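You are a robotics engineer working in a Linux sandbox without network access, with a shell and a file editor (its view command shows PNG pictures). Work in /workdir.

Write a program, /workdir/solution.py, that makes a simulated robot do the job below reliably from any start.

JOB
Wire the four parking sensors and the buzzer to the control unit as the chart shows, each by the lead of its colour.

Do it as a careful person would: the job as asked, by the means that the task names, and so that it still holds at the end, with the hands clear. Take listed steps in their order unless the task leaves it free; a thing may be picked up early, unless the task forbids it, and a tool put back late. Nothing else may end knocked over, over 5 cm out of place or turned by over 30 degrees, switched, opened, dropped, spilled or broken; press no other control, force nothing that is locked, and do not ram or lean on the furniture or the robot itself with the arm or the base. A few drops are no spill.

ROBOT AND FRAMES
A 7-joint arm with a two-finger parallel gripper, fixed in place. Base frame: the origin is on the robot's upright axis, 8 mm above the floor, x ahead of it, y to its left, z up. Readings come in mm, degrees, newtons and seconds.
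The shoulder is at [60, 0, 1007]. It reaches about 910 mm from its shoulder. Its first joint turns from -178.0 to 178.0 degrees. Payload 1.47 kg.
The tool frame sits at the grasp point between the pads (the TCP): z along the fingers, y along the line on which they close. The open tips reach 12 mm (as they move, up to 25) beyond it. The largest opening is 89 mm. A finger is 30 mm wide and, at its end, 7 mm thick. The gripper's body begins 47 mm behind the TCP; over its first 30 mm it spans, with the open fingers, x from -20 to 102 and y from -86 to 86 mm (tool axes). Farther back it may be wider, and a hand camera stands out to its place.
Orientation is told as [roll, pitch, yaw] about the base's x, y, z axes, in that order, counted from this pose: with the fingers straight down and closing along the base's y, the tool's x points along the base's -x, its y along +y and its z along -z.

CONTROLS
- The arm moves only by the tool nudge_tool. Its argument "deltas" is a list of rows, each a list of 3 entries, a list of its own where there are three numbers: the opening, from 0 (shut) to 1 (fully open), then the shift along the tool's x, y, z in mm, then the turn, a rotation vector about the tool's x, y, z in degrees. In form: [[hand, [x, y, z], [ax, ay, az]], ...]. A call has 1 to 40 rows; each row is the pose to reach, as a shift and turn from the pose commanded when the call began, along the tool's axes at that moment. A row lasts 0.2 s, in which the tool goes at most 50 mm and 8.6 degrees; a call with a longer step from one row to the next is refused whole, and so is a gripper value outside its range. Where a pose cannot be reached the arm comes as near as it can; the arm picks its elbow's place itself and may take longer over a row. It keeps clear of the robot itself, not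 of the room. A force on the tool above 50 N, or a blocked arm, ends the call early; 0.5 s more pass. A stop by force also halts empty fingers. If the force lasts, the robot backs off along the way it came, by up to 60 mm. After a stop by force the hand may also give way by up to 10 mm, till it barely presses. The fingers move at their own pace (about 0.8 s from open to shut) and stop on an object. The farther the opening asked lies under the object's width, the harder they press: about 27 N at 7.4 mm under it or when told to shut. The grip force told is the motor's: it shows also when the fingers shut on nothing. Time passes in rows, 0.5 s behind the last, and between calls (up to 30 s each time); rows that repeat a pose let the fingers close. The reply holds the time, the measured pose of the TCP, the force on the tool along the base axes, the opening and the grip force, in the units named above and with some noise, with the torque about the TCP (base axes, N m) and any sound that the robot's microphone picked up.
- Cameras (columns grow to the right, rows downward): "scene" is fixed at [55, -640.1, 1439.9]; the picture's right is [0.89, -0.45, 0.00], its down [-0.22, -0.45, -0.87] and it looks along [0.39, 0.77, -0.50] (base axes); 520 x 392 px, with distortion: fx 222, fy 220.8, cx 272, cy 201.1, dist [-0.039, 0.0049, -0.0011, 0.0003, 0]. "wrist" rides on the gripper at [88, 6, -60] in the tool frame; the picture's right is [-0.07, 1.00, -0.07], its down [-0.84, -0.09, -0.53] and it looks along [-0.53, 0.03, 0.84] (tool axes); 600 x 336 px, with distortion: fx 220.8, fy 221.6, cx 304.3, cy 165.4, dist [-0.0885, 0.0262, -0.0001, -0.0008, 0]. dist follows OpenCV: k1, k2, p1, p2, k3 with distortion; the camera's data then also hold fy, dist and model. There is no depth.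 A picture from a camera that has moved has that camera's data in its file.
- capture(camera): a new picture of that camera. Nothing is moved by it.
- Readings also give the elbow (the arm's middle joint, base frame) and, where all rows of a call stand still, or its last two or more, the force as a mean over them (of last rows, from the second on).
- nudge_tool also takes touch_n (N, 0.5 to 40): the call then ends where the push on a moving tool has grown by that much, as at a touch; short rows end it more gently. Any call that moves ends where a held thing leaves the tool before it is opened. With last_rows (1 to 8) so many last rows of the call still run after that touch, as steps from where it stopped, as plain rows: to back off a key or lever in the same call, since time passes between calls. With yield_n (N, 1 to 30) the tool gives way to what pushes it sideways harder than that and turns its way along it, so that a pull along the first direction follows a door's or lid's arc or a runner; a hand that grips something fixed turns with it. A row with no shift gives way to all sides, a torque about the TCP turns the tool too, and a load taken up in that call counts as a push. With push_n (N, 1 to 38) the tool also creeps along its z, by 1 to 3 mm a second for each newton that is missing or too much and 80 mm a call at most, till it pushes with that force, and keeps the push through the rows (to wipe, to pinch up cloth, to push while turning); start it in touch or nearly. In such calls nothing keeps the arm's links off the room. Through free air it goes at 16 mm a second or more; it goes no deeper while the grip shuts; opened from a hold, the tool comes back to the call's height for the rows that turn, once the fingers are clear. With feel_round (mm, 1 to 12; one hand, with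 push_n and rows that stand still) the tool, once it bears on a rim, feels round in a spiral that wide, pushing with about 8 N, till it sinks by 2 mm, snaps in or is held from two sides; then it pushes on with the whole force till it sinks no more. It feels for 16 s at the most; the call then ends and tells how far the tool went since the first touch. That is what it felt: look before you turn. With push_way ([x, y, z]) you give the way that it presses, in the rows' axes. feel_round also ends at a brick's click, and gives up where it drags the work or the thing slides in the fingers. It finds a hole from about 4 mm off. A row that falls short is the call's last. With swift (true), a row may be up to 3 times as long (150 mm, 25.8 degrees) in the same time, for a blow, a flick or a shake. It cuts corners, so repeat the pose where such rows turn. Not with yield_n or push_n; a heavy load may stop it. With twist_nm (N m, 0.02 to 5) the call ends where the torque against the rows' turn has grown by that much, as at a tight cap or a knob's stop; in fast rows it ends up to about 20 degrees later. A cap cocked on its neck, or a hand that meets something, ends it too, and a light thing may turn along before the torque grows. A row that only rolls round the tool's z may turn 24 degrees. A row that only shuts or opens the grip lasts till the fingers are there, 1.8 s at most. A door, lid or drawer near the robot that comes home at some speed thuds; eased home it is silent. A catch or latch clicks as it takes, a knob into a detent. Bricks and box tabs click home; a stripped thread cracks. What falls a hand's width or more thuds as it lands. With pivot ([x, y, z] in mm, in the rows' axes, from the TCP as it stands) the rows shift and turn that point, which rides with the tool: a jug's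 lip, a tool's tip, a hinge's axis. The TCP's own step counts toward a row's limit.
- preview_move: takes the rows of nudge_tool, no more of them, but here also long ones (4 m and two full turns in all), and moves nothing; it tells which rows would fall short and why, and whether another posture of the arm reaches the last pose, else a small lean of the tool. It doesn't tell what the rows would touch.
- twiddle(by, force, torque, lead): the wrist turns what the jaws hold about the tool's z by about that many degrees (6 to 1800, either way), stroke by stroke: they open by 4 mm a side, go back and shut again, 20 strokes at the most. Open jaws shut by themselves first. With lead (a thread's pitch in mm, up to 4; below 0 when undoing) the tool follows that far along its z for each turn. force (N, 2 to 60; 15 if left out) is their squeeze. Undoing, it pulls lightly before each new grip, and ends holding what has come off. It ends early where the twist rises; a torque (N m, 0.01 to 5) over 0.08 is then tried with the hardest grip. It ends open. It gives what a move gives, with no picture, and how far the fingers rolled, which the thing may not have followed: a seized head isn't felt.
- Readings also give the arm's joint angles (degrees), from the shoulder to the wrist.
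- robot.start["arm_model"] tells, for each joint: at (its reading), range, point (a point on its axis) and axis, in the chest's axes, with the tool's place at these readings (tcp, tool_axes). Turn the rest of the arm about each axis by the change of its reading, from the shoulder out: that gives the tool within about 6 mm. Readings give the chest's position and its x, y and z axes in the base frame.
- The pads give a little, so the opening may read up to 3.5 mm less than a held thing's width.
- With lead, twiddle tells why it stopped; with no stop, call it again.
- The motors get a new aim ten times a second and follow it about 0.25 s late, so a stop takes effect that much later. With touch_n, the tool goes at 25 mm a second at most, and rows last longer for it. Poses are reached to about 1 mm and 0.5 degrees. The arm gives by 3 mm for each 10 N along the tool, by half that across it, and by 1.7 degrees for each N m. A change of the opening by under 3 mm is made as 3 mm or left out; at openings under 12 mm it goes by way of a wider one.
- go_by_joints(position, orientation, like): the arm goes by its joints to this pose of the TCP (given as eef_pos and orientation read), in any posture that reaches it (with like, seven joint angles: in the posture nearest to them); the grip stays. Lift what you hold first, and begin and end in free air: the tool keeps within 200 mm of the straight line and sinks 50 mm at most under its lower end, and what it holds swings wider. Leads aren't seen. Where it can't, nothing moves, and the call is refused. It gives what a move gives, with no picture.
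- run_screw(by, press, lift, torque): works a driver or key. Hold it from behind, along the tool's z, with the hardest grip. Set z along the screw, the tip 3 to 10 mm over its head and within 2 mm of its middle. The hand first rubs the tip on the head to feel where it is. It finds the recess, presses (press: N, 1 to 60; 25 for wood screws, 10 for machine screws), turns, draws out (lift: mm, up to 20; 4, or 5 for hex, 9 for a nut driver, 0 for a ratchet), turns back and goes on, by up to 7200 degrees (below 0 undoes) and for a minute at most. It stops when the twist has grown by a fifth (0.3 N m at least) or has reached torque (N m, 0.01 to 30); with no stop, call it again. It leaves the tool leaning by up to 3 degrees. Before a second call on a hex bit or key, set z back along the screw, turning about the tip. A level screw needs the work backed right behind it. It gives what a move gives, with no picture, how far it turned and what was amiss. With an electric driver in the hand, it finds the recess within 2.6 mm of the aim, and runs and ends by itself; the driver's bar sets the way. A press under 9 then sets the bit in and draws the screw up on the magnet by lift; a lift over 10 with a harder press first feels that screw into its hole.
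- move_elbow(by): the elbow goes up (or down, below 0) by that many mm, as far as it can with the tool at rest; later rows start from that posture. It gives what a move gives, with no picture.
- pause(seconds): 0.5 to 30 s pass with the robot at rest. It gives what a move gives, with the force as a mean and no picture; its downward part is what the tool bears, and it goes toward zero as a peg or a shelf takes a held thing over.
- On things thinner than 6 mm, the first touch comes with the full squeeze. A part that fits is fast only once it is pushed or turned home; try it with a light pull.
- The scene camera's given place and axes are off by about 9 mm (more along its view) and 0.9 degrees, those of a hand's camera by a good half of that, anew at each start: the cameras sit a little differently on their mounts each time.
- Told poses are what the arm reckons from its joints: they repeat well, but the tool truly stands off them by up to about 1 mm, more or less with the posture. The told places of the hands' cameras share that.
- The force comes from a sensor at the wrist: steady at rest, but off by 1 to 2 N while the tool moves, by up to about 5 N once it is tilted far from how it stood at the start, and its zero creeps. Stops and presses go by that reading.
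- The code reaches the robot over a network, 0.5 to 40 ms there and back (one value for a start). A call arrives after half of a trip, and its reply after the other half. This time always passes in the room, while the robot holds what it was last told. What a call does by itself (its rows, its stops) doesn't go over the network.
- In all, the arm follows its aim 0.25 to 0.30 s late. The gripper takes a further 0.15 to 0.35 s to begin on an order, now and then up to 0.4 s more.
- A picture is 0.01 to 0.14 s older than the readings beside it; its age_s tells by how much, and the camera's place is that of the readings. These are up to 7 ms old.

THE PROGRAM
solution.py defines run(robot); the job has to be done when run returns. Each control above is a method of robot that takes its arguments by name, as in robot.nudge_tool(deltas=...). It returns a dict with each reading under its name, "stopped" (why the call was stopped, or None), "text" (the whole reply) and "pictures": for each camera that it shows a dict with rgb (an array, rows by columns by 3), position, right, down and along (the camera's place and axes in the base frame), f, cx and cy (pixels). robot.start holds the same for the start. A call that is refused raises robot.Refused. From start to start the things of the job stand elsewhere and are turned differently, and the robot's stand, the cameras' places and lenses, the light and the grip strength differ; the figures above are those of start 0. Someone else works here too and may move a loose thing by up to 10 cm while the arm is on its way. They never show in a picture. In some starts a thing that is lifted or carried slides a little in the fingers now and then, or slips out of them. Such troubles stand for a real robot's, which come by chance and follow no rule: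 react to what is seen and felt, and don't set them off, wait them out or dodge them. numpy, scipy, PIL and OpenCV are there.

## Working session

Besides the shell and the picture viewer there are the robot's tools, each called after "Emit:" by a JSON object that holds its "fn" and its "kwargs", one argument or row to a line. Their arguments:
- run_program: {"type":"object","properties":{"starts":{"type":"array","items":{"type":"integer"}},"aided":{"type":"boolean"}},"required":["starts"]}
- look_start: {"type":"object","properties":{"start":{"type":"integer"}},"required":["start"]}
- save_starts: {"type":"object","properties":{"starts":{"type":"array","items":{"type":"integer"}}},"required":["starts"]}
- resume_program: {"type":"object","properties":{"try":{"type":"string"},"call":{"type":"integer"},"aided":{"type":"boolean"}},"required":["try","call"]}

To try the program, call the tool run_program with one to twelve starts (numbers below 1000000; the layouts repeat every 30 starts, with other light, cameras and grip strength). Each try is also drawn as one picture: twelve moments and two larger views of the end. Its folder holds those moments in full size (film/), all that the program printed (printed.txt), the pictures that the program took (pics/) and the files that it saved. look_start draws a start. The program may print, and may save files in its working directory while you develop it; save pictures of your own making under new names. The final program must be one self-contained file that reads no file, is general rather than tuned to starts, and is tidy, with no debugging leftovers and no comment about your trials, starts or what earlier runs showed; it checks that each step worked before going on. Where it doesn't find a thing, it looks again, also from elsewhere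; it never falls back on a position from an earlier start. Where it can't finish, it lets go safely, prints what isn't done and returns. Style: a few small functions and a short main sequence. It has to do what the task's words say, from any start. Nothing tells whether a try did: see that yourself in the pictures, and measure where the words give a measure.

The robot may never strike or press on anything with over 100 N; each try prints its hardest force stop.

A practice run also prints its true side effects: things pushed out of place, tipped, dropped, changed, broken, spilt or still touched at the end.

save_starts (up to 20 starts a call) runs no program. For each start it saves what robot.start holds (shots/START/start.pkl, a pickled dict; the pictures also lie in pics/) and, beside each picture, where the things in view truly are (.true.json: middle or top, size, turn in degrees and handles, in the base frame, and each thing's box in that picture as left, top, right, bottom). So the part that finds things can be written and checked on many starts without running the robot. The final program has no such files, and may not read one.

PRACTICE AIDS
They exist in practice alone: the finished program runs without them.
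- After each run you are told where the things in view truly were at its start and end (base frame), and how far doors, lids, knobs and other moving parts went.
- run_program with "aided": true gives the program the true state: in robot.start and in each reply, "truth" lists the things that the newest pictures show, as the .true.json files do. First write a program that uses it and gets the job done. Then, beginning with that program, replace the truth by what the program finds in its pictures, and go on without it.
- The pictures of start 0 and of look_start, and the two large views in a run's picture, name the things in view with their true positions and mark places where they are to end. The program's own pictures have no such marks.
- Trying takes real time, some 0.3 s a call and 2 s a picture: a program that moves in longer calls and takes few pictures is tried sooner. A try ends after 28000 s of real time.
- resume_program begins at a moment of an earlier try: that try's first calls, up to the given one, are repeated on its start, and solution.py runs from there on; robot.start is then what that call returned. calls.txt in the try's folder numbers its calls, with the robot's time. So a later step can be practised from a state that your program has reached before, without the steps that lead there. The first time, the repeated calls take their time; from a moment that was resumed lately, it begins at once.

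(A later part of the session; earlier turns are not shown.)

```bash
cd /workdir; ls; ls parts dev | head -100; wc -l parts/*.py; cat build.sh; cat dev/h_log.py
```

```text
__pycache__
build.sh
dev
parts
pics
runs
shots
solution.py
start0
v
dev:
base.py
cal.pkl
cam.py
ed.py
h_log.py
h_probe.py
h_res.py
h_survey.py
lg.py
lg.sh
mkcrop.py
mkres.sh
mkset.py
mont.py
o1.txt
o2.txt
pl.py
push.py
rep.py
seat.py
set.pkl
setv.pkl
show.py
sol.py
stat.py
t1.py
t10.py
t11.py
t12.py
t13.py
t14.py
t15.py
t16.py
t17.py
t18.py
t19.py
t2.py
t20.py
t21.py
t22.py
t23.py
t24.py
t25.py
t26.py
t27.py
t28.py
t29.py
t3.py
t30.py
t31.py
t4.py
t5.py
t6.py
t7.py
t8.py
t9.py
util.py

parts:
00_head.py
10_view.py
20_arm.py
30_bumper.py
35_holes.py
40_chart.py
50_plugs.py
60_plan.py
70_act.py
80_main.py
  114 parts/00_head.py
  102 parts/10_view.py
  207 parts/20_arm.py
   49 parts/30_bumper.py
   93 parts/35_holes.py
   36 parts/40_chart.py
  113 parts/50_plugs.py
  192 parts/60_plan.py
  134 parts/70_act.py
   52 parts/80_main.py
 1092 total
#!/bin/bash
cd /workdir
cat parts/*.py > dev/sol.py
cat dev/sol.py "$@" > solution.py
python3 -m py_compile solution.py

import pickle, traceback, time, resource
cv2.setNumThreads(1)
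_out = open('log.txt', 'w'); _log = []; _arm = None; _t0 = time.time(); _n = {}
def _f(a):
    if isinstance(a, Pose): return '<%s %s>' % (_f(a.p), _f(np.array(a[1:], float)))
    if isinstance(a, np.ndarray): return '[' + ' '.join('%.1f' % x for x in a.ravel()) + ']'
    if isinstance(a, (float, np.floating)): return '%.2f' % a
    if isinstance(a, (list, tuple)): return '(' + ' '.join(map(_f, a)) + ')'
    return str(a)
def note(*a):
    _n[a[0]] = _n.get(a[0], 0) + 1
    print('%4.0f #%d c%d' % (_arm.state['clock'], len(_log) - 1, _calls[0]), *map(_f, a), file=_out, flush=True)
    if _log: _log[-1]['notes'].append([tuple(x) if isinstance(x, Pose) else x if isinstance(x, (str, float, int, np.ndarray, np.floating)) else _f(x) for x in a])
_calls = [0]
class _Spy:
    def __init__(s, r): s.r = r; s.start = r.start; s.Refused = r.Refused; s.truth = None; s.f = open('moves.txt', 'w')
    def __getattr__(s, k):
        def call(**kw):
            _calls[0] += 1
            r = getattr(s.r, k)(**kw)
            if k == 'capture': s.truth = r.get('truth')
            elif 'eef_pos' in r:
                print('c%d' % _calls[0], k[:5], len(kw.get('deltas', [])), '%.0f' % r['clock'], _f(_arm.in_frame(np.array(r['eef_pos']), turn('xyz', r['orientation']))), _f(np.array(r['wrist_force']) @ _arm.frame.axes), r['opening'], np.round(r['joint angles']).astype(int), r.get('heard', ''), (r['stopped'] or '')[:70], 'SHORT' * ('out of reach' in r['text']), file=s.f, flush=True)
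                if r.get('heard') not in (None, 'snap'): note('HEARD', r['heard'])
            return r
        return call
_init, _look, _run = Arm.__init__, Arm.look, run
def _init2(s, robot):
    global _arm
    _arm = s; _init(s, robot)
def _flush():
    if _log:
        with open('log.pkl', 'ab') as f: pickle.dump(_log[-1], f)
        _log[-1] = dict(notes=[])
def _look2(s):
    v = _look(s)
    _flush()
    _log.append(dict(pic=v.picture, truth=s.robot.truth, cal=(s.frame.p, s.frame.yaw, s.mount), state={k: x for k, x in s.state.items() if k not in ('truth', 'pictures')}, notes=[], call=_calls[0], plugged=set(s.plugged), start=None if _log else s.robot.start))
    return v
Arm.__init__, Arm.look = _init2, _look2
def run(robot):
    try: _run(_Spy(robot))
    except Exception: print(traceback.format_exc()[-300:])
    _flush()
    print('clock', round(_arm.state['clock']), {k: v for k, v in _n.items() if k.isupper() or k in ('pinch', 'lay')}, round(time.time() - _t0), 's', round(time.process_time()), 'cpu', resource.getrusage(0).ru_maxrss // 1000, 'MB')

_plug_in = plug_in
def plug_in(arm, grip, socket):
    state = arm.state; arm.look()
    hand = arm.pose; plug = Pose(hand.at(grip.p), hand.yaw, hand.tilt + grip.tilt, hand.roll)
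    near = [(np.linalg.norm(arm.frame.local(np.array(t['centre'])) - plug.p), t) for t in _things(arm.robot.truth) if 'centre' in t and 'plug' in t['name']]
    t = cheapest(near)[1]
    note('inhand', grip, plug.local(arm.frame.local(np.array(t['centre']))) if t else '', t and 90 - t['tilt'])
    return _plug_in(arm, grip, socket)
def _things(t):
    return t or []
```

```bash
cd /workdir; cat parts/00_head.py parts/10_view.py parts/20_arm.py
```

```text
"""Wire the four parking sensors and the buzzer to the control unit as the chart shows.

Lengths are in mm, angles in degrees, forces in N. Once the bumper is found, all places are in
its frame: the origin lies on the table under socket C, x points into the sockets, z up.
"""
import itertools
from collections import Counter
from functools import cache, cached_property, partial
from typing import NamedTuple

import cv2
import numpy as np
from scipy import ndimage
from scipy.optimize import approx_fprime, least_squares, linear_sum_assignment
from scipy.spatial import ConvexHull
from scipy.spatial.transform import Rotation

# The bumper: nominal places of its sockets along the row. They are measured before use.
SOCKET_Y = {"sensor 1": 275, "sensor 2": 155, "A": 64, "B": 32, "C": 0, "D": -32, "E": -64,
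            "buzzer": -155, "sensor 3": -245, "sensor 4": -365}
SOCKET_Z = 45.0
BENCH_HEIGHT, TABLE_EDGE = 740.0, -323.0

# The coloured leads: hue, and the saturation at their edges. The fifth lead is white.
TINTS = {"red": (-1, 0.46), "yellow": (46, 0.50), "green": (123, 0.26), "blue": (-137, 0.39)}

# A plug, from the middle of its body: half its length and width, and the tip of its pin.
BODY, HALF_PLUG, PIN = 14.0, 7.5, 23.0
CORD = 540.0

# The hand, in tool axes.
TIP = 25.0
FULL_OPENING, RESTING, PINCH = 89.0, 17.0, 13.0
CARRY_HEIGHT, STROKE = 70.0, 19.0

# Heights over the grasp point, and how far the hand stands out beyond the pads there.
HAND_PROFILE = (-TIP, -6, 18, 26, 30, 34, 38, 41, 56), (8, 12, 19, 26, 33, 40, 47, 52, 52)

# The arm's links.
UPPER_ARM, UPPER_ARM_SLANT = 297.7, np.radians(10.16)
FOREARM, FOREARM_SLANT = 351.2, np.radians(12.75)
WRIST_OFFSET, HAND_LENGTH = 76.0, 246.7

MOST_GOES = 40

X, Y, Z = np.eye(3)
FINGERS_DOWN = np.diag([-1.0, 1.0, -1.0])


class Trouble(Exception):
    """A step did not work."""


# ---------------------------------------------------------------- geometry

def turn(order, angles):
    """The rotation about the named fixed axes, one after the other."""
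    axes = np.eye(3)
    for name, angle in zip(order, np.radians(np.atleast_1d(angles))):
        axes = cv2.Rodrigues(angle * np.eye(3)["xyz".index(name)])[0] @ axes
    return axes


def wrap(angle):
    return (angle + 180.0) % 360.0 - 180.0


def heading(vector):
    return np.degrees(np.arctan2(vector[..., 1], vector[..., 0]))


def grid(xs, ys, zs):
    """All points with these coordinates; a coordinate given as one number adds no dimension."""
    points = np.stack(np.meshgrid(xs, ys, zs, indexing="ij"), -1).astype(float)
    return points.reshape([len(c) for c in (xs, ys, zs) if np.ndim(c)] + [3])


def cloud(xs, ys, zs):
    return grid(xs, ys, zs).reshape(-1, 3)


def cheapest(options):
    """The (cost, choice) of least cost."""
    return min(options, key=lambda option: option[0], default=(np.inf, None))


class Pose(NamedTuple):
    """A place and a facing direction (yaw), raised by tilt and then rolled about the level facing."""
    p: np.ndarray
    yaw: float
    tilt: float = 0.0
    roll: float = 0.0

    @property
    def axes(self):
        return turn("yxz", [-self.tilt, self.roll, self.yaw])

    def at(self, local):
        return self.p + np.asarray(local, float) @ self.axes.T

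    def local(self, points):
        return (points - self.p) @ self.axes

    def moved(self, shift):
        return self._replace(p=self.p + shift)

    def reversed(self):
        return Pose(self.p, self.yaw + 180, -self.tilt, -self.roll)

    def placing(self, local, point):
        """The same orientation, moved so that the local point lies at the given point."""
        return self.moved(point - self.at(local))


class Hold(NamedTuple):
    """A way to take a lead: the hand's pose, its opening before and after, and the plug's pose in the hand."""
    hand: Pose
    opening: float
    width: float
    grip: Pose


class End(NamedTuple):
    """A lead's loose end: its spot on the table, close views of it, and its plug's pose if that shows."""
    colour: str
    spot: np.ndarray
    views: list
    plug: Pose


BASE = Pose(np.zeros(3), 0.0)
TABLE = grid(range(-340, 10), range(-450, 380), 0)
EASEL = Pose(np.array([180.0, -68.0, 331.0]), 0.0, -18.0)


# ---------------------------------------------------------------- pictures

def tint_masks(rgb):
    """For each lead colour, how much each pixel has it (0 to 1). The background of rgb is about 1."""
    hue = heading(rgb @ np.array([[1, 0], [-0.5, 0.866], [-0.5, -0.866]]))
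    saturation = np.ptp(rgb, axis=-1) / np.maximum(rgb.max(axis=-1), 0.5)
    return {colour: (0.75 * saturation / edge - 0.25).clip(0, 1) * ((28 - abs(wrap(hue - own))) / 10).clip(0, 1)
            for colour, (own, edge) in TINTS.items()}


class View:
    """A picture of the hand camera, placed in a frame and corrected for the error of its mount."""

    def __init__(self, picture, frame, mount, screens=()):
        self.picture = picture
        self.screens = screens
        axes = frame.axes.T @ np.array([picture[k] for k in ("right", "down", "along")], float).T
        self.p = frame.local(np.array(picture["position"], float)) + axes @ mount[:3]
        self.axes = axes @ turn("xyz", mount[3:])

    @cached_property
    def grey(self):
        return self.picture["rgb"].mean(axis=2, dtype=np.float32)

    @cached_property
    def masks(self):
        """For each lead, and for any of them, how surely a pixel shows it."""
        rgb = cv2.GaussianBlur(self.picture["rgb"].astype(np.float32), (0, 0), 0.6)
        table = self.colours(cloud(range(-320, -10, 10), range(-450, 451, 10), 0))
        table = np.median(table[table.sum(axis=1) > 0.5 * np.nanpercentile(table.sum(axis=1), 80)], axis=0)
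        masks = tint_masks(rgb / table)
        sheen = (cv2.medianBlur(self.grey.astype(np.uint8), 71) / table.mean()).clip(0.85, 1.45)
        masks["white"] = (2 * (rgb / table).min(axis=2) / sheen - 2.3).clip(0, 1)
        masks["any"] = sum(masks.values()).clip(0, 1)
        return masks

    @cached_property
    def hidden(self):
        """Not a number where a screen (the corners of a known thing) is in the way, zero elsewhere."""
        image = np.zeros_like(self.grey)
        for corners in self.screens:
            if self.project(corners).max() > 0:
                cv2.fillConvexPoly(image, cv2.convexHull(self.project(corners, cull=False).astype(np.int32)), np.nan)
        return image

    def unscreened(self, colour):
        """The colour's mask, with not a number where a screen or another lead may be in the way."""
        others = ndimage.maximum_filter(self.masks["any"] - self.masks[colour], 3) > 0.4
        return np.where(others & (self.masks[colour] < 0.5), np.nan, self.masks[colour] + self.hidden)

    def project(self, points, cull=True):
        """Columns and rows of the points. Culled points that are not in view lie far outside."""
        q = (points - self.p) @ self.axes
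        depth = np.maximum(q[..., 2], 1.0)
        x, y = q[..., 0] / depth, q[..., 1] / depth
        k1, k2, p1, p2, k3 = self.picture["dist"]
        r2 = np.minimum(x * x + y * y, 3.5)
        gain = 1 + r2 * (k1 + r2 * (k2 + r2 * k3))
        u = x * gain + 2 * p1 * x * y + p2 * (r2 + 2 * x * x)
        v = y * gain + 2 * p2 * x * y + p1 * (r2 + 2 * y * y)
        pixels = np.stack([u * self.picture["f"] + self.picture["cx"],
                           v * self.picture["fy"] + self.picture["cy"]], -1)
        return np.where((cull & ((q[..., 2] < 1) | (r2 == 3.5)))[..., None], -1000.0, pixels)

    def sample(self, image, points):
        """What a one-channel image of this view holds at the points; not a number outside it."""
        pixels = self.project(points)
        return ndimage.map_coordinates(image, [pixels[..., 1], pixels[..., 0]], order=1, cval=np.nan)

    def colours(self, points):
        rgb = self.picture["rgb"].astype(np.float32)
        return np.stack([self.sample(rgb[..., channel], points) for channel in range(3)], -1)


def presence(views, colour, points, behind_leads=False):
    """How surely the points have that colour in all views that see them. Half of the views must."""
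    seen = np.array([view.sample(view.unscreened(colour) if behind_leads else view.masks[colour] + view.hidden, points)
                     for view in views])
    return np.where(np.isfinite(seen).mean(axis=0) >= 0.5, np.fmin.reduce(seen), 0)


# ---------------------------------------------------------------- the arm

def over(value, limit):
    return np.maximum(value - limit, 0.0)


def corner(a, b, opposite):
    """The angle (radians) between the sides a and b of a triangle."""
    return np.arccos(np.clip((a * a + b * b - opposite ** 2) / (2 * a * b), -1, 1))


def between(start, goal, step):
    """Poses from start to goal, no farther apart than a row may go."""
    swing = wrap(np.subtract(goal[1:], start[1:]))
    count = int(max(np.linalg.norm(goal.p - start.p) / step, np.abs(swing).sum() / 7.5)) + 1
    return [Pose(start.p + (goal.p - start.p) * part, *(start[1:] + swing * part))
            for part in np.arange(1, count + 1) / count]


class Arm:
    """The robot. A hand pose faces away from the hand camera, with the fingers along its -z."""

    def __init__(self, robot):
        self.robot = robot
        self.state = robot.start
        self.frame = BASE
        self.mount = np.zeros(6)
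        self.opening = FULL_OPENING
        self.plugged = set()
        self.tried = []
        self.dice = np.random.default_rng(0)
        self.camera = self.pose.local(np.array(robot.start["pictures"]["wrist"]["position"]))

    def in_frame(self, p, axes):
        pitch, roll, yaw = Rotation.from_matrix(self.frame.axes.T @ axes).as_euler("yxz", degrees=True)
        return Pose(self.frame.local(p), yaw, -pitch, roll)

    @property
    def pose(self):
        return self.in_frame(np.array(self.state["eef_pos"]), turn("xyz", self.state["orientation"]))

    @property
    def force(self):
        return np.array(self.state.get("mean force", self.state["wrist_force"])) @ self.frame.axes

    @property
    def shoulder(self):
        start = self.robot.start
        return self.frame.local(np.add(start["chest position"], start["arm_model"]["point"][0]))

    def posture(self, pose):
        """The joint angles for this pose with the elbow upright, and the wrist's distance from the shoulder."""
        axes = pose.axes
        up = axes[:, 2]
        side = flange = pose.p + HAND_LENGTH * up - self.shoulder
        for _ in range(6):
            wrist = flange - WRIST_OFFSET * side / np.linalg.norm(side)
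            stretch = np.linalg.norm(wrist)
            rise = np.arcsin(wrist[2] / stretch)
            dip = corner(FOREARM, stretch, UPPER_ARM) + FOREARM_SLANT - rise
            ahead = wrist[:2] / np.linalg.norm(wrist[:2])
            forearm = np.r_[ahead * np.cos(dip), -np.sin(dip)]
            side = forearm - (forearm @ up) * up
        lean = np.pi / 2 - rise - corner(UPPER_ARM, stretch, FOREARM) - UPPER_ARM_SLANT
        level, hinge = np.array([-ahead[1], ahead[0], 0]), np.cross(up, forearm)
        twist = np.arctan2(np.cross(level, hinge) @ forearm, level @ hinge)
        middle = np.degrees([lean, 0, dip + np.pi / 2 - lean, twist, np.arccos(-forearm @ up)])
        return np.r_[wrap(heading(wrist) + self.frame.yaw), middle, heading(-side @ axes)], stretch

    def pose_at(self, joints):
        model = self.robot.start["arm_model"]
        p, axes = np.array(model["tcp"], float), np.array(model["tool_axes"], float).T @ FINGERS_DOWN
        for k in reversed(range(7)):
            axis = np.array(model["axis"][k]) / np.linalg.norm(model["axis"][k])
            swing = Rotation.from_rotvec(axis * (joints[k] - model["at"][k]), degrees=True).as_matrix()
            p, axes = model["point"][k] + swing @ (p - model["point"][k]), swing @ axes
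        return self.in_frame(p + self.robot.start["chest position"], axes)

    def strain(self, pose):
        """Zero for an easy pose; about 10 at a joint's end or where the wrist is straight."""
        joints, stretch = self.posture(pose)
        twist, bend, spin = np.abs(joints[4:])
        return sum(np.square([over(stretch, 590) / 16, over(280, stretch) / 20, over(-30, joints[1]) / 5,
                              over(twist, 70) / 15, over(24, bend) / 6, over(spin, 152) / 7]))

    def intrusion(self, pose, opening, floor=0.0):
        """How far the hand at this pose reaches into the room kept for table, bumper, chart and seated plugs."""
        heights, sides = np.add(HAND_PROFILE, [[0], [opening / 2]])
        x, y, z = pose.at(np.vstack([
            *(cloud([-15, 15], [-side, side], height) for height, side in zip(heights, sides)),
            cloud([-25, 25], [-60, 60], 85), cloud([-108, -75], [-18, 18], [44, 80]), cloud(60, [-25, 25], [82, 130]),
            cloud([-45, 45], [-45, 45], [130, 200, 280])])).T
        limit = np.interp(z, [136, 140, 450], [16, 40, 110]) - 0.4 * over(abs(y + 45), 350)
        sockets = z < np.where(abs(y + 48) < 165, 84, 62)
        depths = [over(x, np.where(sockets, np.minimum(limit, -2), limit)).max(), over(floor, z).max()]
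        for name in self.plugged:
            x, y, z = pose.local(socket_place(name) + cloud([-28, -14], [-HALF_PLUG, HALF_PLUG], HALF_PLUG)).T
            depths.append(np.min([18 - abs(x), np.interp(z, heights, sides) - abs(y), z + TIP], axis=0).max())
        return max(depths)

    def follow(self, poses, **limits):
        """Go through the poses; False if a force stopped the arm."""
        for first in range(0, len(poses), 40):
            here, part = self.pose, poses[first:first + 40]
            tool = here.axes @ FINGERS_DOWN
            rows = [[self.opening / FULL_OPENING, ((pose.p - here.p) @ tool).tolist(),
                     Rotation.from_matrix(tool.T @ pose.axes @ FINGERS_DOWN).as_rotvec(degrees=True).tolist()]
                    for pose in part]
            self.state = self.robot.nudge_tool(deltas=rows, **limits)
            if self.state["stopped"]:
                return False
            if np.linalg.norm(self.pose.p - part[-1].p) > 25 or np.abs(self.pose.axes - part[-1].axes).max() > 0.07:
                raise Trouble("the arm falls short of a pose")
        return True

    def move(self, *goals, step=36.0, **limits):
        """Go in straight lines through the goals; False if a force stopped the arm."""
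        poses = [pose for a, b in itertools.pairwise([self.pose, *goals]) for pose in between(a, b, step)]
        return self.follow(poses + poses[-1:], **limits)

    def reach(self, *goals, **limits):
        if not self.move(*goals, **limits):
            raise Trouble(self.state["stopped"])

    def shift(self, way, **limits):
        return self.move(self.pose.moved(way), **limits)

    def settle(self, goal, step=36.0):
        """Feel the way to a pose, going on after a light touch."""
        for _ in range(3):
            if np.linalg.norm(self.pose.p - goal.p) > 0.8:
                self.move(goal, step=step, touch_n=6)
        if np.linalg.norm(self.pose.p - goal.p) > 3.5:
            raise Trouble("something is in the hand's way")

    def grip(self, opening):
        """Drive the fingers to this opening; gives the opening they came to."""
        self.opening = opening
        self.follow([self.pose] * 2)
        return self.state["opening"]

    def joint_way(self, goal):
        return [self.pose_at(joints) for joints in np.linspace(self.state["joint angles"], self.posture(goal)[0], 25)]

    def swing(self, goal):
        """Go to a pose by the joints; False if the robot finds no way there."""
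        angles = Rotation.from_matrix(self.frame.axes @ goal.axes).as_euler("xyz", degrees=True)
        try:
            self.state = self.robot.go_by_joints(position=self.frame.at(goal.p).tolist(), orientation=angles.tolist(),
                                                 like=self.posture(goal)[0].clip(-172, 172).tolist())
        except self.robot.Refused as refusal:
            note("REFUSED", refusal)
            return False
        if self.state["stopped"]:
            raise Trouble(self.state["stopped"])
        return True

    def travel(self, goal):
        """Take the empty hand to a pose: up, across by the joints where that way is clear, and down."""
        for height in range(110, 500, 50):
            start, end = (pose.moved(over(height, pose.p[2]) * Z - over(pose.p[0], 20 - height / 2) * X)
                          for pose in (self.pose, goal))
            if np.linalg.norm(start.p - self.pose.p) > 5:
                self.reach(start)
            way = self.joint_way(end)
            if all(self.intrusion(pose, self.opening, floor=55) == 0 for pose in way):
                break
        else:
            way = [end]
        if not self.swing(end):
            self.reach(*way)
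        if np.linalg.norm(end.p - goal.p) > 1:
            self.reach(goal)

    def look(self):
        self.robot.pause(seconds=0.5)
        picture = self.robot.capture(camera="wrist")["pictures"]["wrist"]
        plugs = [socket_place(name) + cloud([-38, 2], [-11, 11], [-11, 11]) for name in self.plugged]
        return View(picture, self.frame, self.mount, plugs + finger_corners(self.pose, self.state["opening"]))

    def viewpoint(self, target, eye, facing, leeway):
        """The easiest pose that has the camera at eye and the target in view, if possible with this facing."""
        way = np.subtract(target, eye) / np.linalg.norm(np.subtract(target, eye))
        options = []
        for yaw, slant in itertools.product(range(0, 360, 15), (14, 22, 30)):
            ahead, left, up = way @ turn("z", yaw)
            pose = Pose(np.zeros(3), yaw, np.degrees(np.arcsin(ahead)) - slant, np.degrees(np.arctan2(left, -up)))
            pose = pose.placing(self.camera, eye)
            spin = abs(self.posture(pose)[0][6] - self.state["joint angles"][6])
            astray = (wrap(yaw - facing) ** 2 + 4 * (slant - 22) ** 2) / leeway ** 2
            options.append((self.strain(pose) + self.intrusion(pose, self.opening, floor=70) + spin / 150 + astray
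                            + abs(slant - 22) / 16 + np.hypot(pose.roll, pose.tilt) / 40, pose))
        return cheapest(options)[1]

    def look_at(self, target, eye, facing=0, leeway=50):
        self.travel(self.viewpoint(target, eye, facing, leeway))
        return self.look()


def finger_corners(pose, opening):
    """For each finger, points that enclose it."""
    side = opening / 2
    corners = np.vstack([cloud([-16, 16], [side - 1, side + 9], -TIP - 1),
                         cloud([-19, 19], [side - 2, side + 50], 47)])
    return [pose.at(corners * [1, sign, 1]) for sign in (-1, 1)]
```

```bash
cd /workdir; cat parts/60_plan.py
```

```text
# ---------------------------------------------------------------- ways to hold a lead

def holding(grip, plug):
    """The hand's pose for this pose of the plug. The grip is the plug's pose in the hand."""
    return plug._replace(tilt=plug.tilt - grip.tilt).placing(grip.p, plug.p)


def grip_for(plug, lean, gap=1.5):
    """The grip with the hand leaning back from the plug, its tips just behind the face and this far over the table."""
    hand = plug._replace(tilt=plug.tilt + lean).placing([15, 0, -TIP], plug.at([BODY - 3, 0, 0]))
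    lowest = hand.at(cloud([-15, 15], [-12, 12], -TIP))[:, 2].min()
    hand = hand.moved(max(gap - lowest, -4) * plug.axes[:, 2])
    return Pose(hand.local(plug.p), 0.0, -lean)


def finger_room(hand, opening):
    """Points that fill the room where the fingers come down and shut."""
    side = opening / 2
    return hand.at(np.vstack([
        cloud(range(-16, 17, 2), np.linspace(-side - 8, side + 8, 25), np.array([1, 4, 8, 12]) - TIP),
        cloud(range(-16, 17, 2), np.linspace(-side - 12, side + 12, 25), [-5, 5, 15])]))


def clutter(end, hand, opening):
    """The cost of the leads in the fingers' way, apart from the plug that they are to take."""
    points = finger_room(hand, opening)
    beside = abs(end.plug.local(points)[:, 1]) > HALF_PLUG + 3.5
    above = end.plug.at(cloud(range(-16, 17, 2), range(-8, 9, 2), [9, 14, 19]))
    foreign = sum(presence(end.views, colour, above) for colour in [*TINTS, "white"] if colour != end.colour)
    return 3 * np.sqrt(over(np.r_[presence(end.views, "any", points[beside]), foreign], 0.4).sum())


def side_holds(end):
    """Ways (cost, hold) to take a plug by its sides, from behind. The higher the tips, the weaker the hold."""
    stances = (6, 1.5), (12, 1.5), (18, 1.5), (24, 1.5), (6, 3.2), (12, 3.2), (6, 5), (12, 5)
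    for (lean, gap), opening, roll in itertools.product(stances, (27, 22), (0, -9, 9)):
        plug = end.plug._replace(roll=roll)
        grip = grip_for(plug, lean, gap)
        hand = holding(grip, plug)
        cost = abs(lean - 13) / 8 + 1.2 * over(-23, grip.p[2]) + abs(roll) / 2 + (27 - opening) / 8 + gap / 20
        yield cost + clutter(end, hand, opening), Hold(hand, opening, 2 * HALF_PLUG, grip)


def front_holds(end):
    """Ways (cost, hold) to take a plug by its sides, with the camera over its pin."""
    for cost, hold in side_holds(end._replace(plug=end.plug.reversed())):
        yield cost, hold._replace(grip=hold.grip.reversed())


def end_holds(end):
    """Ways (cost, hold) to take a plug crosswise, by its end faces above the pin."""
    plug = end.plug
    for side, tilt, along in itertools.product((-102, -90, -78, 78, 90, 102), (14, 19, 24), (-8, -4, 0, 4, 8)):
        hand = Pose(plug.p, plug.yaw + side, tilt, -np.sign(side) * plug.tilt)
        hand = hand.placing([along, 0, -TIP], plug.at(2.5 * Z))
        cost = 2 + abs(abs(side) - 90) / 3 + abs(along) / 4 + (24 - tilt) * (3 + abs(along)) / 10
        grip = Pose(hand.local(plug.p), -np.sign(side) * 90)
        yield cost + clutter(end, hand, 42), Hold(hand, 42, 2 * BODY, grip)


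def cord_places(end):
    """Poses along the lead's cord, facing its end, with the length to that end and how clearly each shows."""
    table = TABLE[::2, ::2]
    cord = np.max([presence(end.views, end.colour, table + z * Z) - z / 200 for z in range(3, 46, 7)], axis=0)
    ridge = cv2.GaussianBlur(cord, (0, 0), 0.75)
    length = np.float32(8 * np.linalg.norm(table - end.spot, axis=-1))
    toll = np.float32(16 - 14 * ((ndimage.maximum_filter(ridge, 5) > 0.2) | (length < 8 * PIN)))
    for shape in (cv2.MORPH_CROSS, cv2.MORPH_RECT) * 100:
        length = np.minimum(length, cv2.erode(length, cv2.getStructuringElement(shape, (3, 3))) + toll)
    yaws = np.arange(0, 180, 10)
    lines = np.array([cloud(range(-7, 8, 2), 0, 0) @ turn("z", yaw).T for yaw in yaws])[..., :2]
    crest = ridge > np.maximum(0.9 * ndimage.maximum_filter(ridge, 3), 0.3)
    for cell in np.argwhere(crest & (length > 36) & (length < 330) & (table[..., 0] > TABLE_EDGE))[::3]:
        along = ndimage.map_coordinates(cord, (cell + lines).T, order=1).mean(axis=0)
        behind, ahead = ndimage.map_coordinates(length, (cell + lines[along.argmax(), [2, -3]]).T, order=1)
        yield Pose(table[tuple(cell)], yaws[along.argmax()] + 180 * (ahead > behind)), length[tuple(cell)], along.max()


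def cord_holds(end):
    """Ways (cost, hold) to take a lead by its cord, best near its end."""
    for place, length, clearness in cord_places(end):
        room = finger_room(place.moved(TIP * Z), PINCH)
        foreign = over(presence(end.views, "any", room) - presence(end.views, end.colour, room), 0.4).sum()
        cost = 3 + 2.5 * np.sqrt(foreign) + 40 * over(0.5, clearness) + length / 25
        for back, tilt in itertools.product((0, 180), (0, 12)):
            hand = Pose(place.p, place.yaw + back, tilt).placing([-tilt, 0, -TIP], place.p + (0.5 + tilt / 24) * Z)
            yield cost + tilt / 3, Hold(hand, PINCH, 4, Pose(length * turn("z", back) @ X, back))


def best_hold(arm, holds, limit):
    """The cheapest hold, counting the arm's trouble with it and like holds tried before. None above the limit."""
    options = []
    for cost, hold in holds:
        if cost < limit:
            tries = sum(np.linalg.norm(old.hand.p - hold.hand.p) < 18 for old in arm.tried if old.width == hold.width)
            options.append((cost + 2 * arm.strain(hold.hand) + 10 * arm.intrusion(hold.hand, hold.opening) + 7 * tries, hold))
    cost, hold = cheapest(options)
    note("hold", cost, hold and hold[:3], hold and hold.grip.p)
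    return hold if cost < limit else None


# ---------------------------------------------------------------- planning

def way_cost(arm, way):
    """What it costs to take a held thing along these hand poses."""
    spins = [arm.posture(pose)[0][6] for pose in way]
    return (max(arm.strain(pose) + arm.intrusion(pose, 2 * HALF_PLUG) for pose in way)
            + 100 * (np.abs(np.diff(spins)) > 180).any())


def plan_carry(arm, plug, grip, socket):
    """The cost and the plug's poses from the table to the socket. The wrist may have to turn the long way."""
    options, goal, short = [], socket_place(socket), wrap(-plug.yaw)
    for swing, roll in itertools.product((short, short - np.copysign(360, short)), range(-20, 21, 10)):
        lane = -135 if abs(swing) > 100 else -80
        start = [min(plug.p[0], lane), plug.p[1], CARRY_HEIGHT, plug.yaw, 0, 0]
        end = [lane, goal[1], CARRY_HEIGHT, plug.yaw + swing, 0, roll]
        way = [plug.moved((CARRY_HEIGHT - plug.p[2]) * Z)]
        way += [Pose(row[:3], *row[3:]) for row in np.linspace(start, end, int(abs(swing) / 20) + 3)]
        way += [Pose(place, 0.0, 0.0, roll) for place in (np.array([-PIN - 6, *end[1:3]]), goal - BODY * X)]
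        cost = way_cost(arm, [holding(grip, pose) for pose in way])
        options.append((cost + abs(swing) / 60 + (roll / 15) ** 2, way[:-1]))
    return cheapest(options)


def plan_grasp(arm, end, socket, limit=11):
    """The best hold with which the plug can go straight into the socket, or None."""
    carry = cache(lambda lean: plan_carry(arm, end.plug, grip_for(end.plug, lean), socket)[0])
    holds = ((cost + 0.3 * carry(-hold.grip.tilt), hold) for cost, hold in side_holds(end) if cost < limit)
    return best_hold(arm, holds, limit)


def plan_lay_down(arm, overview, held, spot, anchors):
    """A way for the hand that brings the plug from the spot to free table. Held is its pose in the hand.

    A plug that hangs on a length of cord can only be pulled, and ends pointing where it came from.
    Anchors are the places where the lead is plugged in already.
    """
    crowd = np.max([presence([view], "any", TABLE + 8 * Z) for view in overview], axis=0)
    crowd = cv2.GaussianBlur(crowd * (np.linalg.norm(TABLE - spot, axis=-1) > 16), (0, 0), 9)
    back = arm.pose.moved(16 * Z - over(arm.pose.p[0], -65) * X)
    start = back.moved(over(CARRY_HEIGHT, back.p[2]) * Z)
    places = cloud(range(-260, -45, 10), range(-330, 241, 10), 0)
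    room = np.vstack([cloud([-10, 12], [-16, 0, 16], 0), cloud(range(-135, -30, 20), 0, 0)])
    place_costs = (abs(np.linalg.norm(spot - places, axis=1) - 50) / 20
                   + over(places[:, 0], -85) / 20 + over(-220, places[:, 0]) / 15)
    options = []
    for swing in range(-80, 81, 20):
        yaw = start.yaw + held.yaw + swing
        busy = ndimage.map_coordinates(crowd, (places[:, None] + room @ turn("z", yaw).T - TABLE[0, 0]).T[:2], order=1)
        shifts = (places - start._replace(yaw=start.yaw + swing).at(held.p)) * [1, 1, 0]
        costs = (place_costs + 8 * busy[:6].sum(axis=0) + 12 * np.square(busy[6:]).sum(axis=0)
                 + (swing / 45) ** 2 + np.square(shifts / 120).sum(axis=1)
                 + over(abs(held.p[0]), 30) / 30 * (wrap(heading(spot - places) - yaw) / 35) ** 2)
        costs += sum(over(np.linalg.norm(start.p + shifts - anchor, axis=1), CORD - abs(held.p[0])) for anchor in anchors)
        for pick in costs.argsort()[:20]:
            end = Pose(start.p + shifts[pick], start.yaw + swing, start.tilt)
            plug = Pose(places[pick] + HALF_PLUG * Z, yaw)
            later = holding(grip_for(plug, 12), plug)
            options.append((costs[pick] + way_cost(arm, between(start, end, 60)) + arm.intrusion(end, 42)
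                            + over(TABLE_EDGE, end.p[0]) / 10 + arm.strain(later) + arm.intrusion(later, 50),
                            (back, start, end)))
    return cheapest(options)[1]


def plan_haul(hand):
    """A way for the hand that lifts a hanging plug over the table's edge by its cord."""
    y = hand.p[1]
    return [hand._replace(p=np.array(place))
            for place in ([-55, y, 285], [-110, y - np.copysign(190, y), CARRY_HEIGHT])]


def plan_next(overview, chart, plugged, goes):
    """The next (colour, spot, socket): an easy plug whose cord will come to lie over few loose ones."""
    ends = [(colour, spot) for colour, sockets in chart.items() if sockets - plugged
            for spot in loose_ends(overview, colour, len(sockets - plugged))]
    table, options = TABLE[::3, ::3].reshape(-1, 3), []
    for colour, spot in ends:
        middle = np.average(table, axis=0, weights=presence(overview, colour, table + 4 * Z) + 1e-6)
        others = [other for _, other in ends if other is not spot]
        hard = spot[0] > -62 or any(np.linalg.norm(other - spot) < 30 for other in others)
        cost = 0.6 * hard + over(goes[colour], 3) / 3 - spot[0] / 250 - over(-250, spot[0]) / 100
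        for socket in sorted(chart[colour] - plugged):
            bend = socket_place(socket) - 110 * X
            cord = np.vstack([np.linspace(socket_place(socket), bend), np.linspace(bend, middle)])
            gaps = [np.linalg.norm((cord - other)[:, :2], axis=1).min() for other in others]
            gaps += 3 * [1.3 * np.linalg.norm((socket_place(socket) - 20 * X - other)[:2]) for other in others]
            cover = np.exp(-np.square(gaps) / 60 ** 2).sum()
            options.append((cost + cover - 0.5 * socket.startswith("sensor"), (colour, spot, socket)))
    return cheapest(options)[1]
```

```bash
cd /workdir; cat parts/70_act.py parts/80_main.py
```

```text
# ---------------------------------------------------------------- handling

def take(arm, hold):
    """Lower the open fingers, shut them and check that they hold a thing of the right width."""
    arm.grip(hold.opening)
    arm.settle(hold.hand.moved(18 * Z))
    arm.settle(hold.hand, step=5)
    if not hold.width - 3 < arm.grip(0) < hold.width + 4:
        note("width", arm.state["opening"])
        arm.grip(hold.opening)
        raise Trouble("the fingers did not get it")


def pick_up(arm, end, socket):
    """From just over the plug, look at it once more, and take it. Gives the hold as it came out."""
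    views = [*end.views, arm.look()]
    plug = fit_plug(views, end.colour, end.plug)
    unchanged = plug and abs(wrap(plug.yaw - end.plug.yaw)) < 20
    hold = unchanged and plan_grasp(arm, end._replace(views=views, plug=plug), socket, limit=17)
    note("hover", 1.0, plug)
    if not hold:
        raise Trouble("the plug does not lie as it seemed")
    take(arm, hold)
    return hold._replace(grip=hold.grip._replace(p=arm.pose.local(plug.p) * [1, 0, 1]))


def lay_down(arm, hold, way):
    """Carry what the hand holds along the way, and put it on the table there."""
    note("lay", way[-1], way[-1].at(hold.grip.p))
    arm.reach(*way, touch_n=10)
    arm.shift((hold.hand.p[2] + 1 - way[-1].p[2]) * Z, step=5, touch_n=5)
    let_go(arm, hold.opening)


def let_go(arm, opening):
    arm.grip(opening)
    arm.shift(over(105, arm.pose.p[2]) * arm.pose._replace(tilt=0).axes[:, 2], touch_n=10)
    arm.grip(RESTING)


def free_hand(arm):
    """Bring the hand to rest after a step that was broken off. What it still holds is lowered first."""
    if arm.opening == 0 and arm.state["opening"] > 0.8:
        arm.shift(-over(arm.pose.p[0], -75) * X, touch_n=8)
        arm.shift(-over(arm.pose.p[2], TIP + 8) * Z, step=5, touch_n=5)
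    if arm.opening != RESTING:
        let_go(arm, max(arm.state["opening"] + 6, PINCH))


def take_anyhow(arm, end):
    """Take a lead whose plug can't go from where it lies into its socket. Gives the hold."""
    ways = (cord_holds, side_holds, front_holds, end_holds) if end.plug else (cord_holds,)
    hold = best_hold(arm, itertools.chain(*(holds(end) for holds in ways)), 45)
    note("pinch")
    if hold is None:
        raise Trouble("there is no room to take the lead")
    arm.tried.append(hold)
    arm.travel(hold.hand.moved(55 * Z))
    take(arm, hold)
    return hold


def carry(arm, hold, socket):
    """Bring the held plug to just over and before the socket."""
    plug = hold.hand._replace(p=hold.hand.at(hold.grip.p), tilt=hold.hand.tilt + hold.grip.tilt)
    cost, way = plan_carry(arm, plug, hold.grip, socket)
    note("carry", cost, way[-2].yaw - way[0].yaw, way[-1].roll)
    arm.reach(*(holding(hold.grip, pose) for pose in way), touch_n=10)


def push_home(arm):
    """Push step by step, giving way sideways, and ease off.

    Gives whether the plug snapped in and holds a light pull, and how far the hand went.
    """
    rest, aim, snapped = arm.force, arm.pose.p, False
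    depths = [aim[0]] * 2
    while len(depths) < 16 and depths[-1] < depths[0] + STROKE:
        step = 3.5 * X + 0.25 * (arm.force - rest) * [0, 1, 1]
        aim = aim + step
        arm.shift(step)
        snapped |= "snap" in arm.state.get("heard", "")
        depths.append(arm.pose.p[0])
        note("push", arm.force - rest, depths[-1] - depths[0] - 5, arm.pose.p[1:], snapped)
        if (rest - arm.force)[0] > (20 if snapped else 32 if depths[-1] > depths[-3] + 0.5 else 13):
            break
    arm.shift(arm.pose.p - aim - 1.5 * X, step=5)
    note("ease", arm.force - rest)
    return snapped and "pop" not in arm.state.get("heard", ""), depths[-1] - depths[0]


def plug_in(arm, grip, socket):
    """Lower the held plug before the socket and push it in, feeling round the hole where it misses."""
    above = arm.pose
    for y, z in ((0, 1.2), (0, 4), (0, -1.5), (0, 7), (2.5, 1.5), (-2.5, 1.5), (0, -4)):
        before = holding(grip, Pose(socket_place(socket) + [-PIN - 5, y, z], 0.0, 0.0, above.roll))
        arm.settle(before)
        fast, stroke = push_home(arm)
        if fast:
            return True
        note("MISS")
        arm.move(before, step=5)
        if stroke >= STROKE:
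            break
    arm.reach(above, touch_n=10)
    return False


def connect(arm, overview, chart, colour, spot, socket):
    """One go at the plug at the spot: into its socket, or else onto free table."""
    views = look_closely(arm, spot)
    end = End(colour, spot, views, find_plug(views, colour, spot))
    note("CONNECT", colour, socket, spot, end.plug)
    hold = end.plug and plan_grasp(arm, end, socket)
    if hold:
        try:
            arm.travel(hold.hand.moved(55 * Z))
            hold = pick_up(arm, end, socket)
        finally:
            arm.tried.append(hold)
        carry(arm, hold, socket)
        if plug_in(arm, hold.grip, socket):
            arm.plugged.add(socket)
            let_go(arm, 23)
            return
    else:
        hold = take_anyhow(arm, end)
    if end.plug is None and spot[0] < TABLE_EDGE + 15:
        lay_down(arm, hold, plan_haul(arm.pose))
    else:
        anchors = [socket_place(name) for name in chart[colour] & arm.plugged]
        lay_down(arm, hold, plan_lay_down(arm, overview, hold.grip, spot, anchors))


# ---------------------------------------------------------------- the job

def survey(arm):
    """Find and measure the bumper, and give what its chart says."""
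    spot_bumper(arm)
    measure_bumper(arm)
    for eye in ([-170, 0, 400], [-130, -70, 380], [-150, 60, 350], [-200, -30, 330]):
        chart = chart_rows(arm.look_at([150, -30, 260], eye))
        if chart:
            return chart
        note("CHART")
    raise Trouble("the chart can't be read")


def check_sockets(arm, chart):
    """Strike off the plugged sockets that do not show a plug of their colour."""
    views = look_down(arm, aim=-95)
    note("seated", " ".join("%s=%.2f" % (name[-1], seated(views, colour, name)) for colour in chart for name in sorted(chart[colour]) if seated(views, colour, name) < 0.7))
    arm.plugged &= {socket for colour in chart for socket in chart[colour] if seated(views, colour, socket) > 0.3}


def work_on(arm, chart, goes):
    """Have one go at a loose plug. Where none is left, check the sockets."""
    overview = look_down(arm)
    job = plan_next(overview, chart, arm.plugged, goes)
    if job:
        goes[job[0]] += 1
        connect(arm, overview, chart, *job)
    if job is None or arm.plugged == set(SOCKET_Y):
        check_sockets(arm, chart)


def attempt(step, arm, *details):
    """What the step gives, or None if it went wrong."""
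    try:
        return step(arm, *details)
    except (Trouble, arm.robot.Refused) as trouble:
        note("TROUBLE", trouble)
        return None


def run(robot):
    arm, chart, goes = Arm(robot), None, Counter()
    arm.grip(RESTING)
    for _ in range(4):
        chart = chart or attempt(survey, arm)
    for _ in range(MOST_GOES if chart else 0):
        attempt(work_on, arm, chart, goes)
        attempt(free_hand, arm)
        if arm.plugged == set(SOCKET_Y):
            return
    print("Not done: no lead is plugged into", ", ".join(sorted(set(SOCKET_Y) - arm.plugged)))
```

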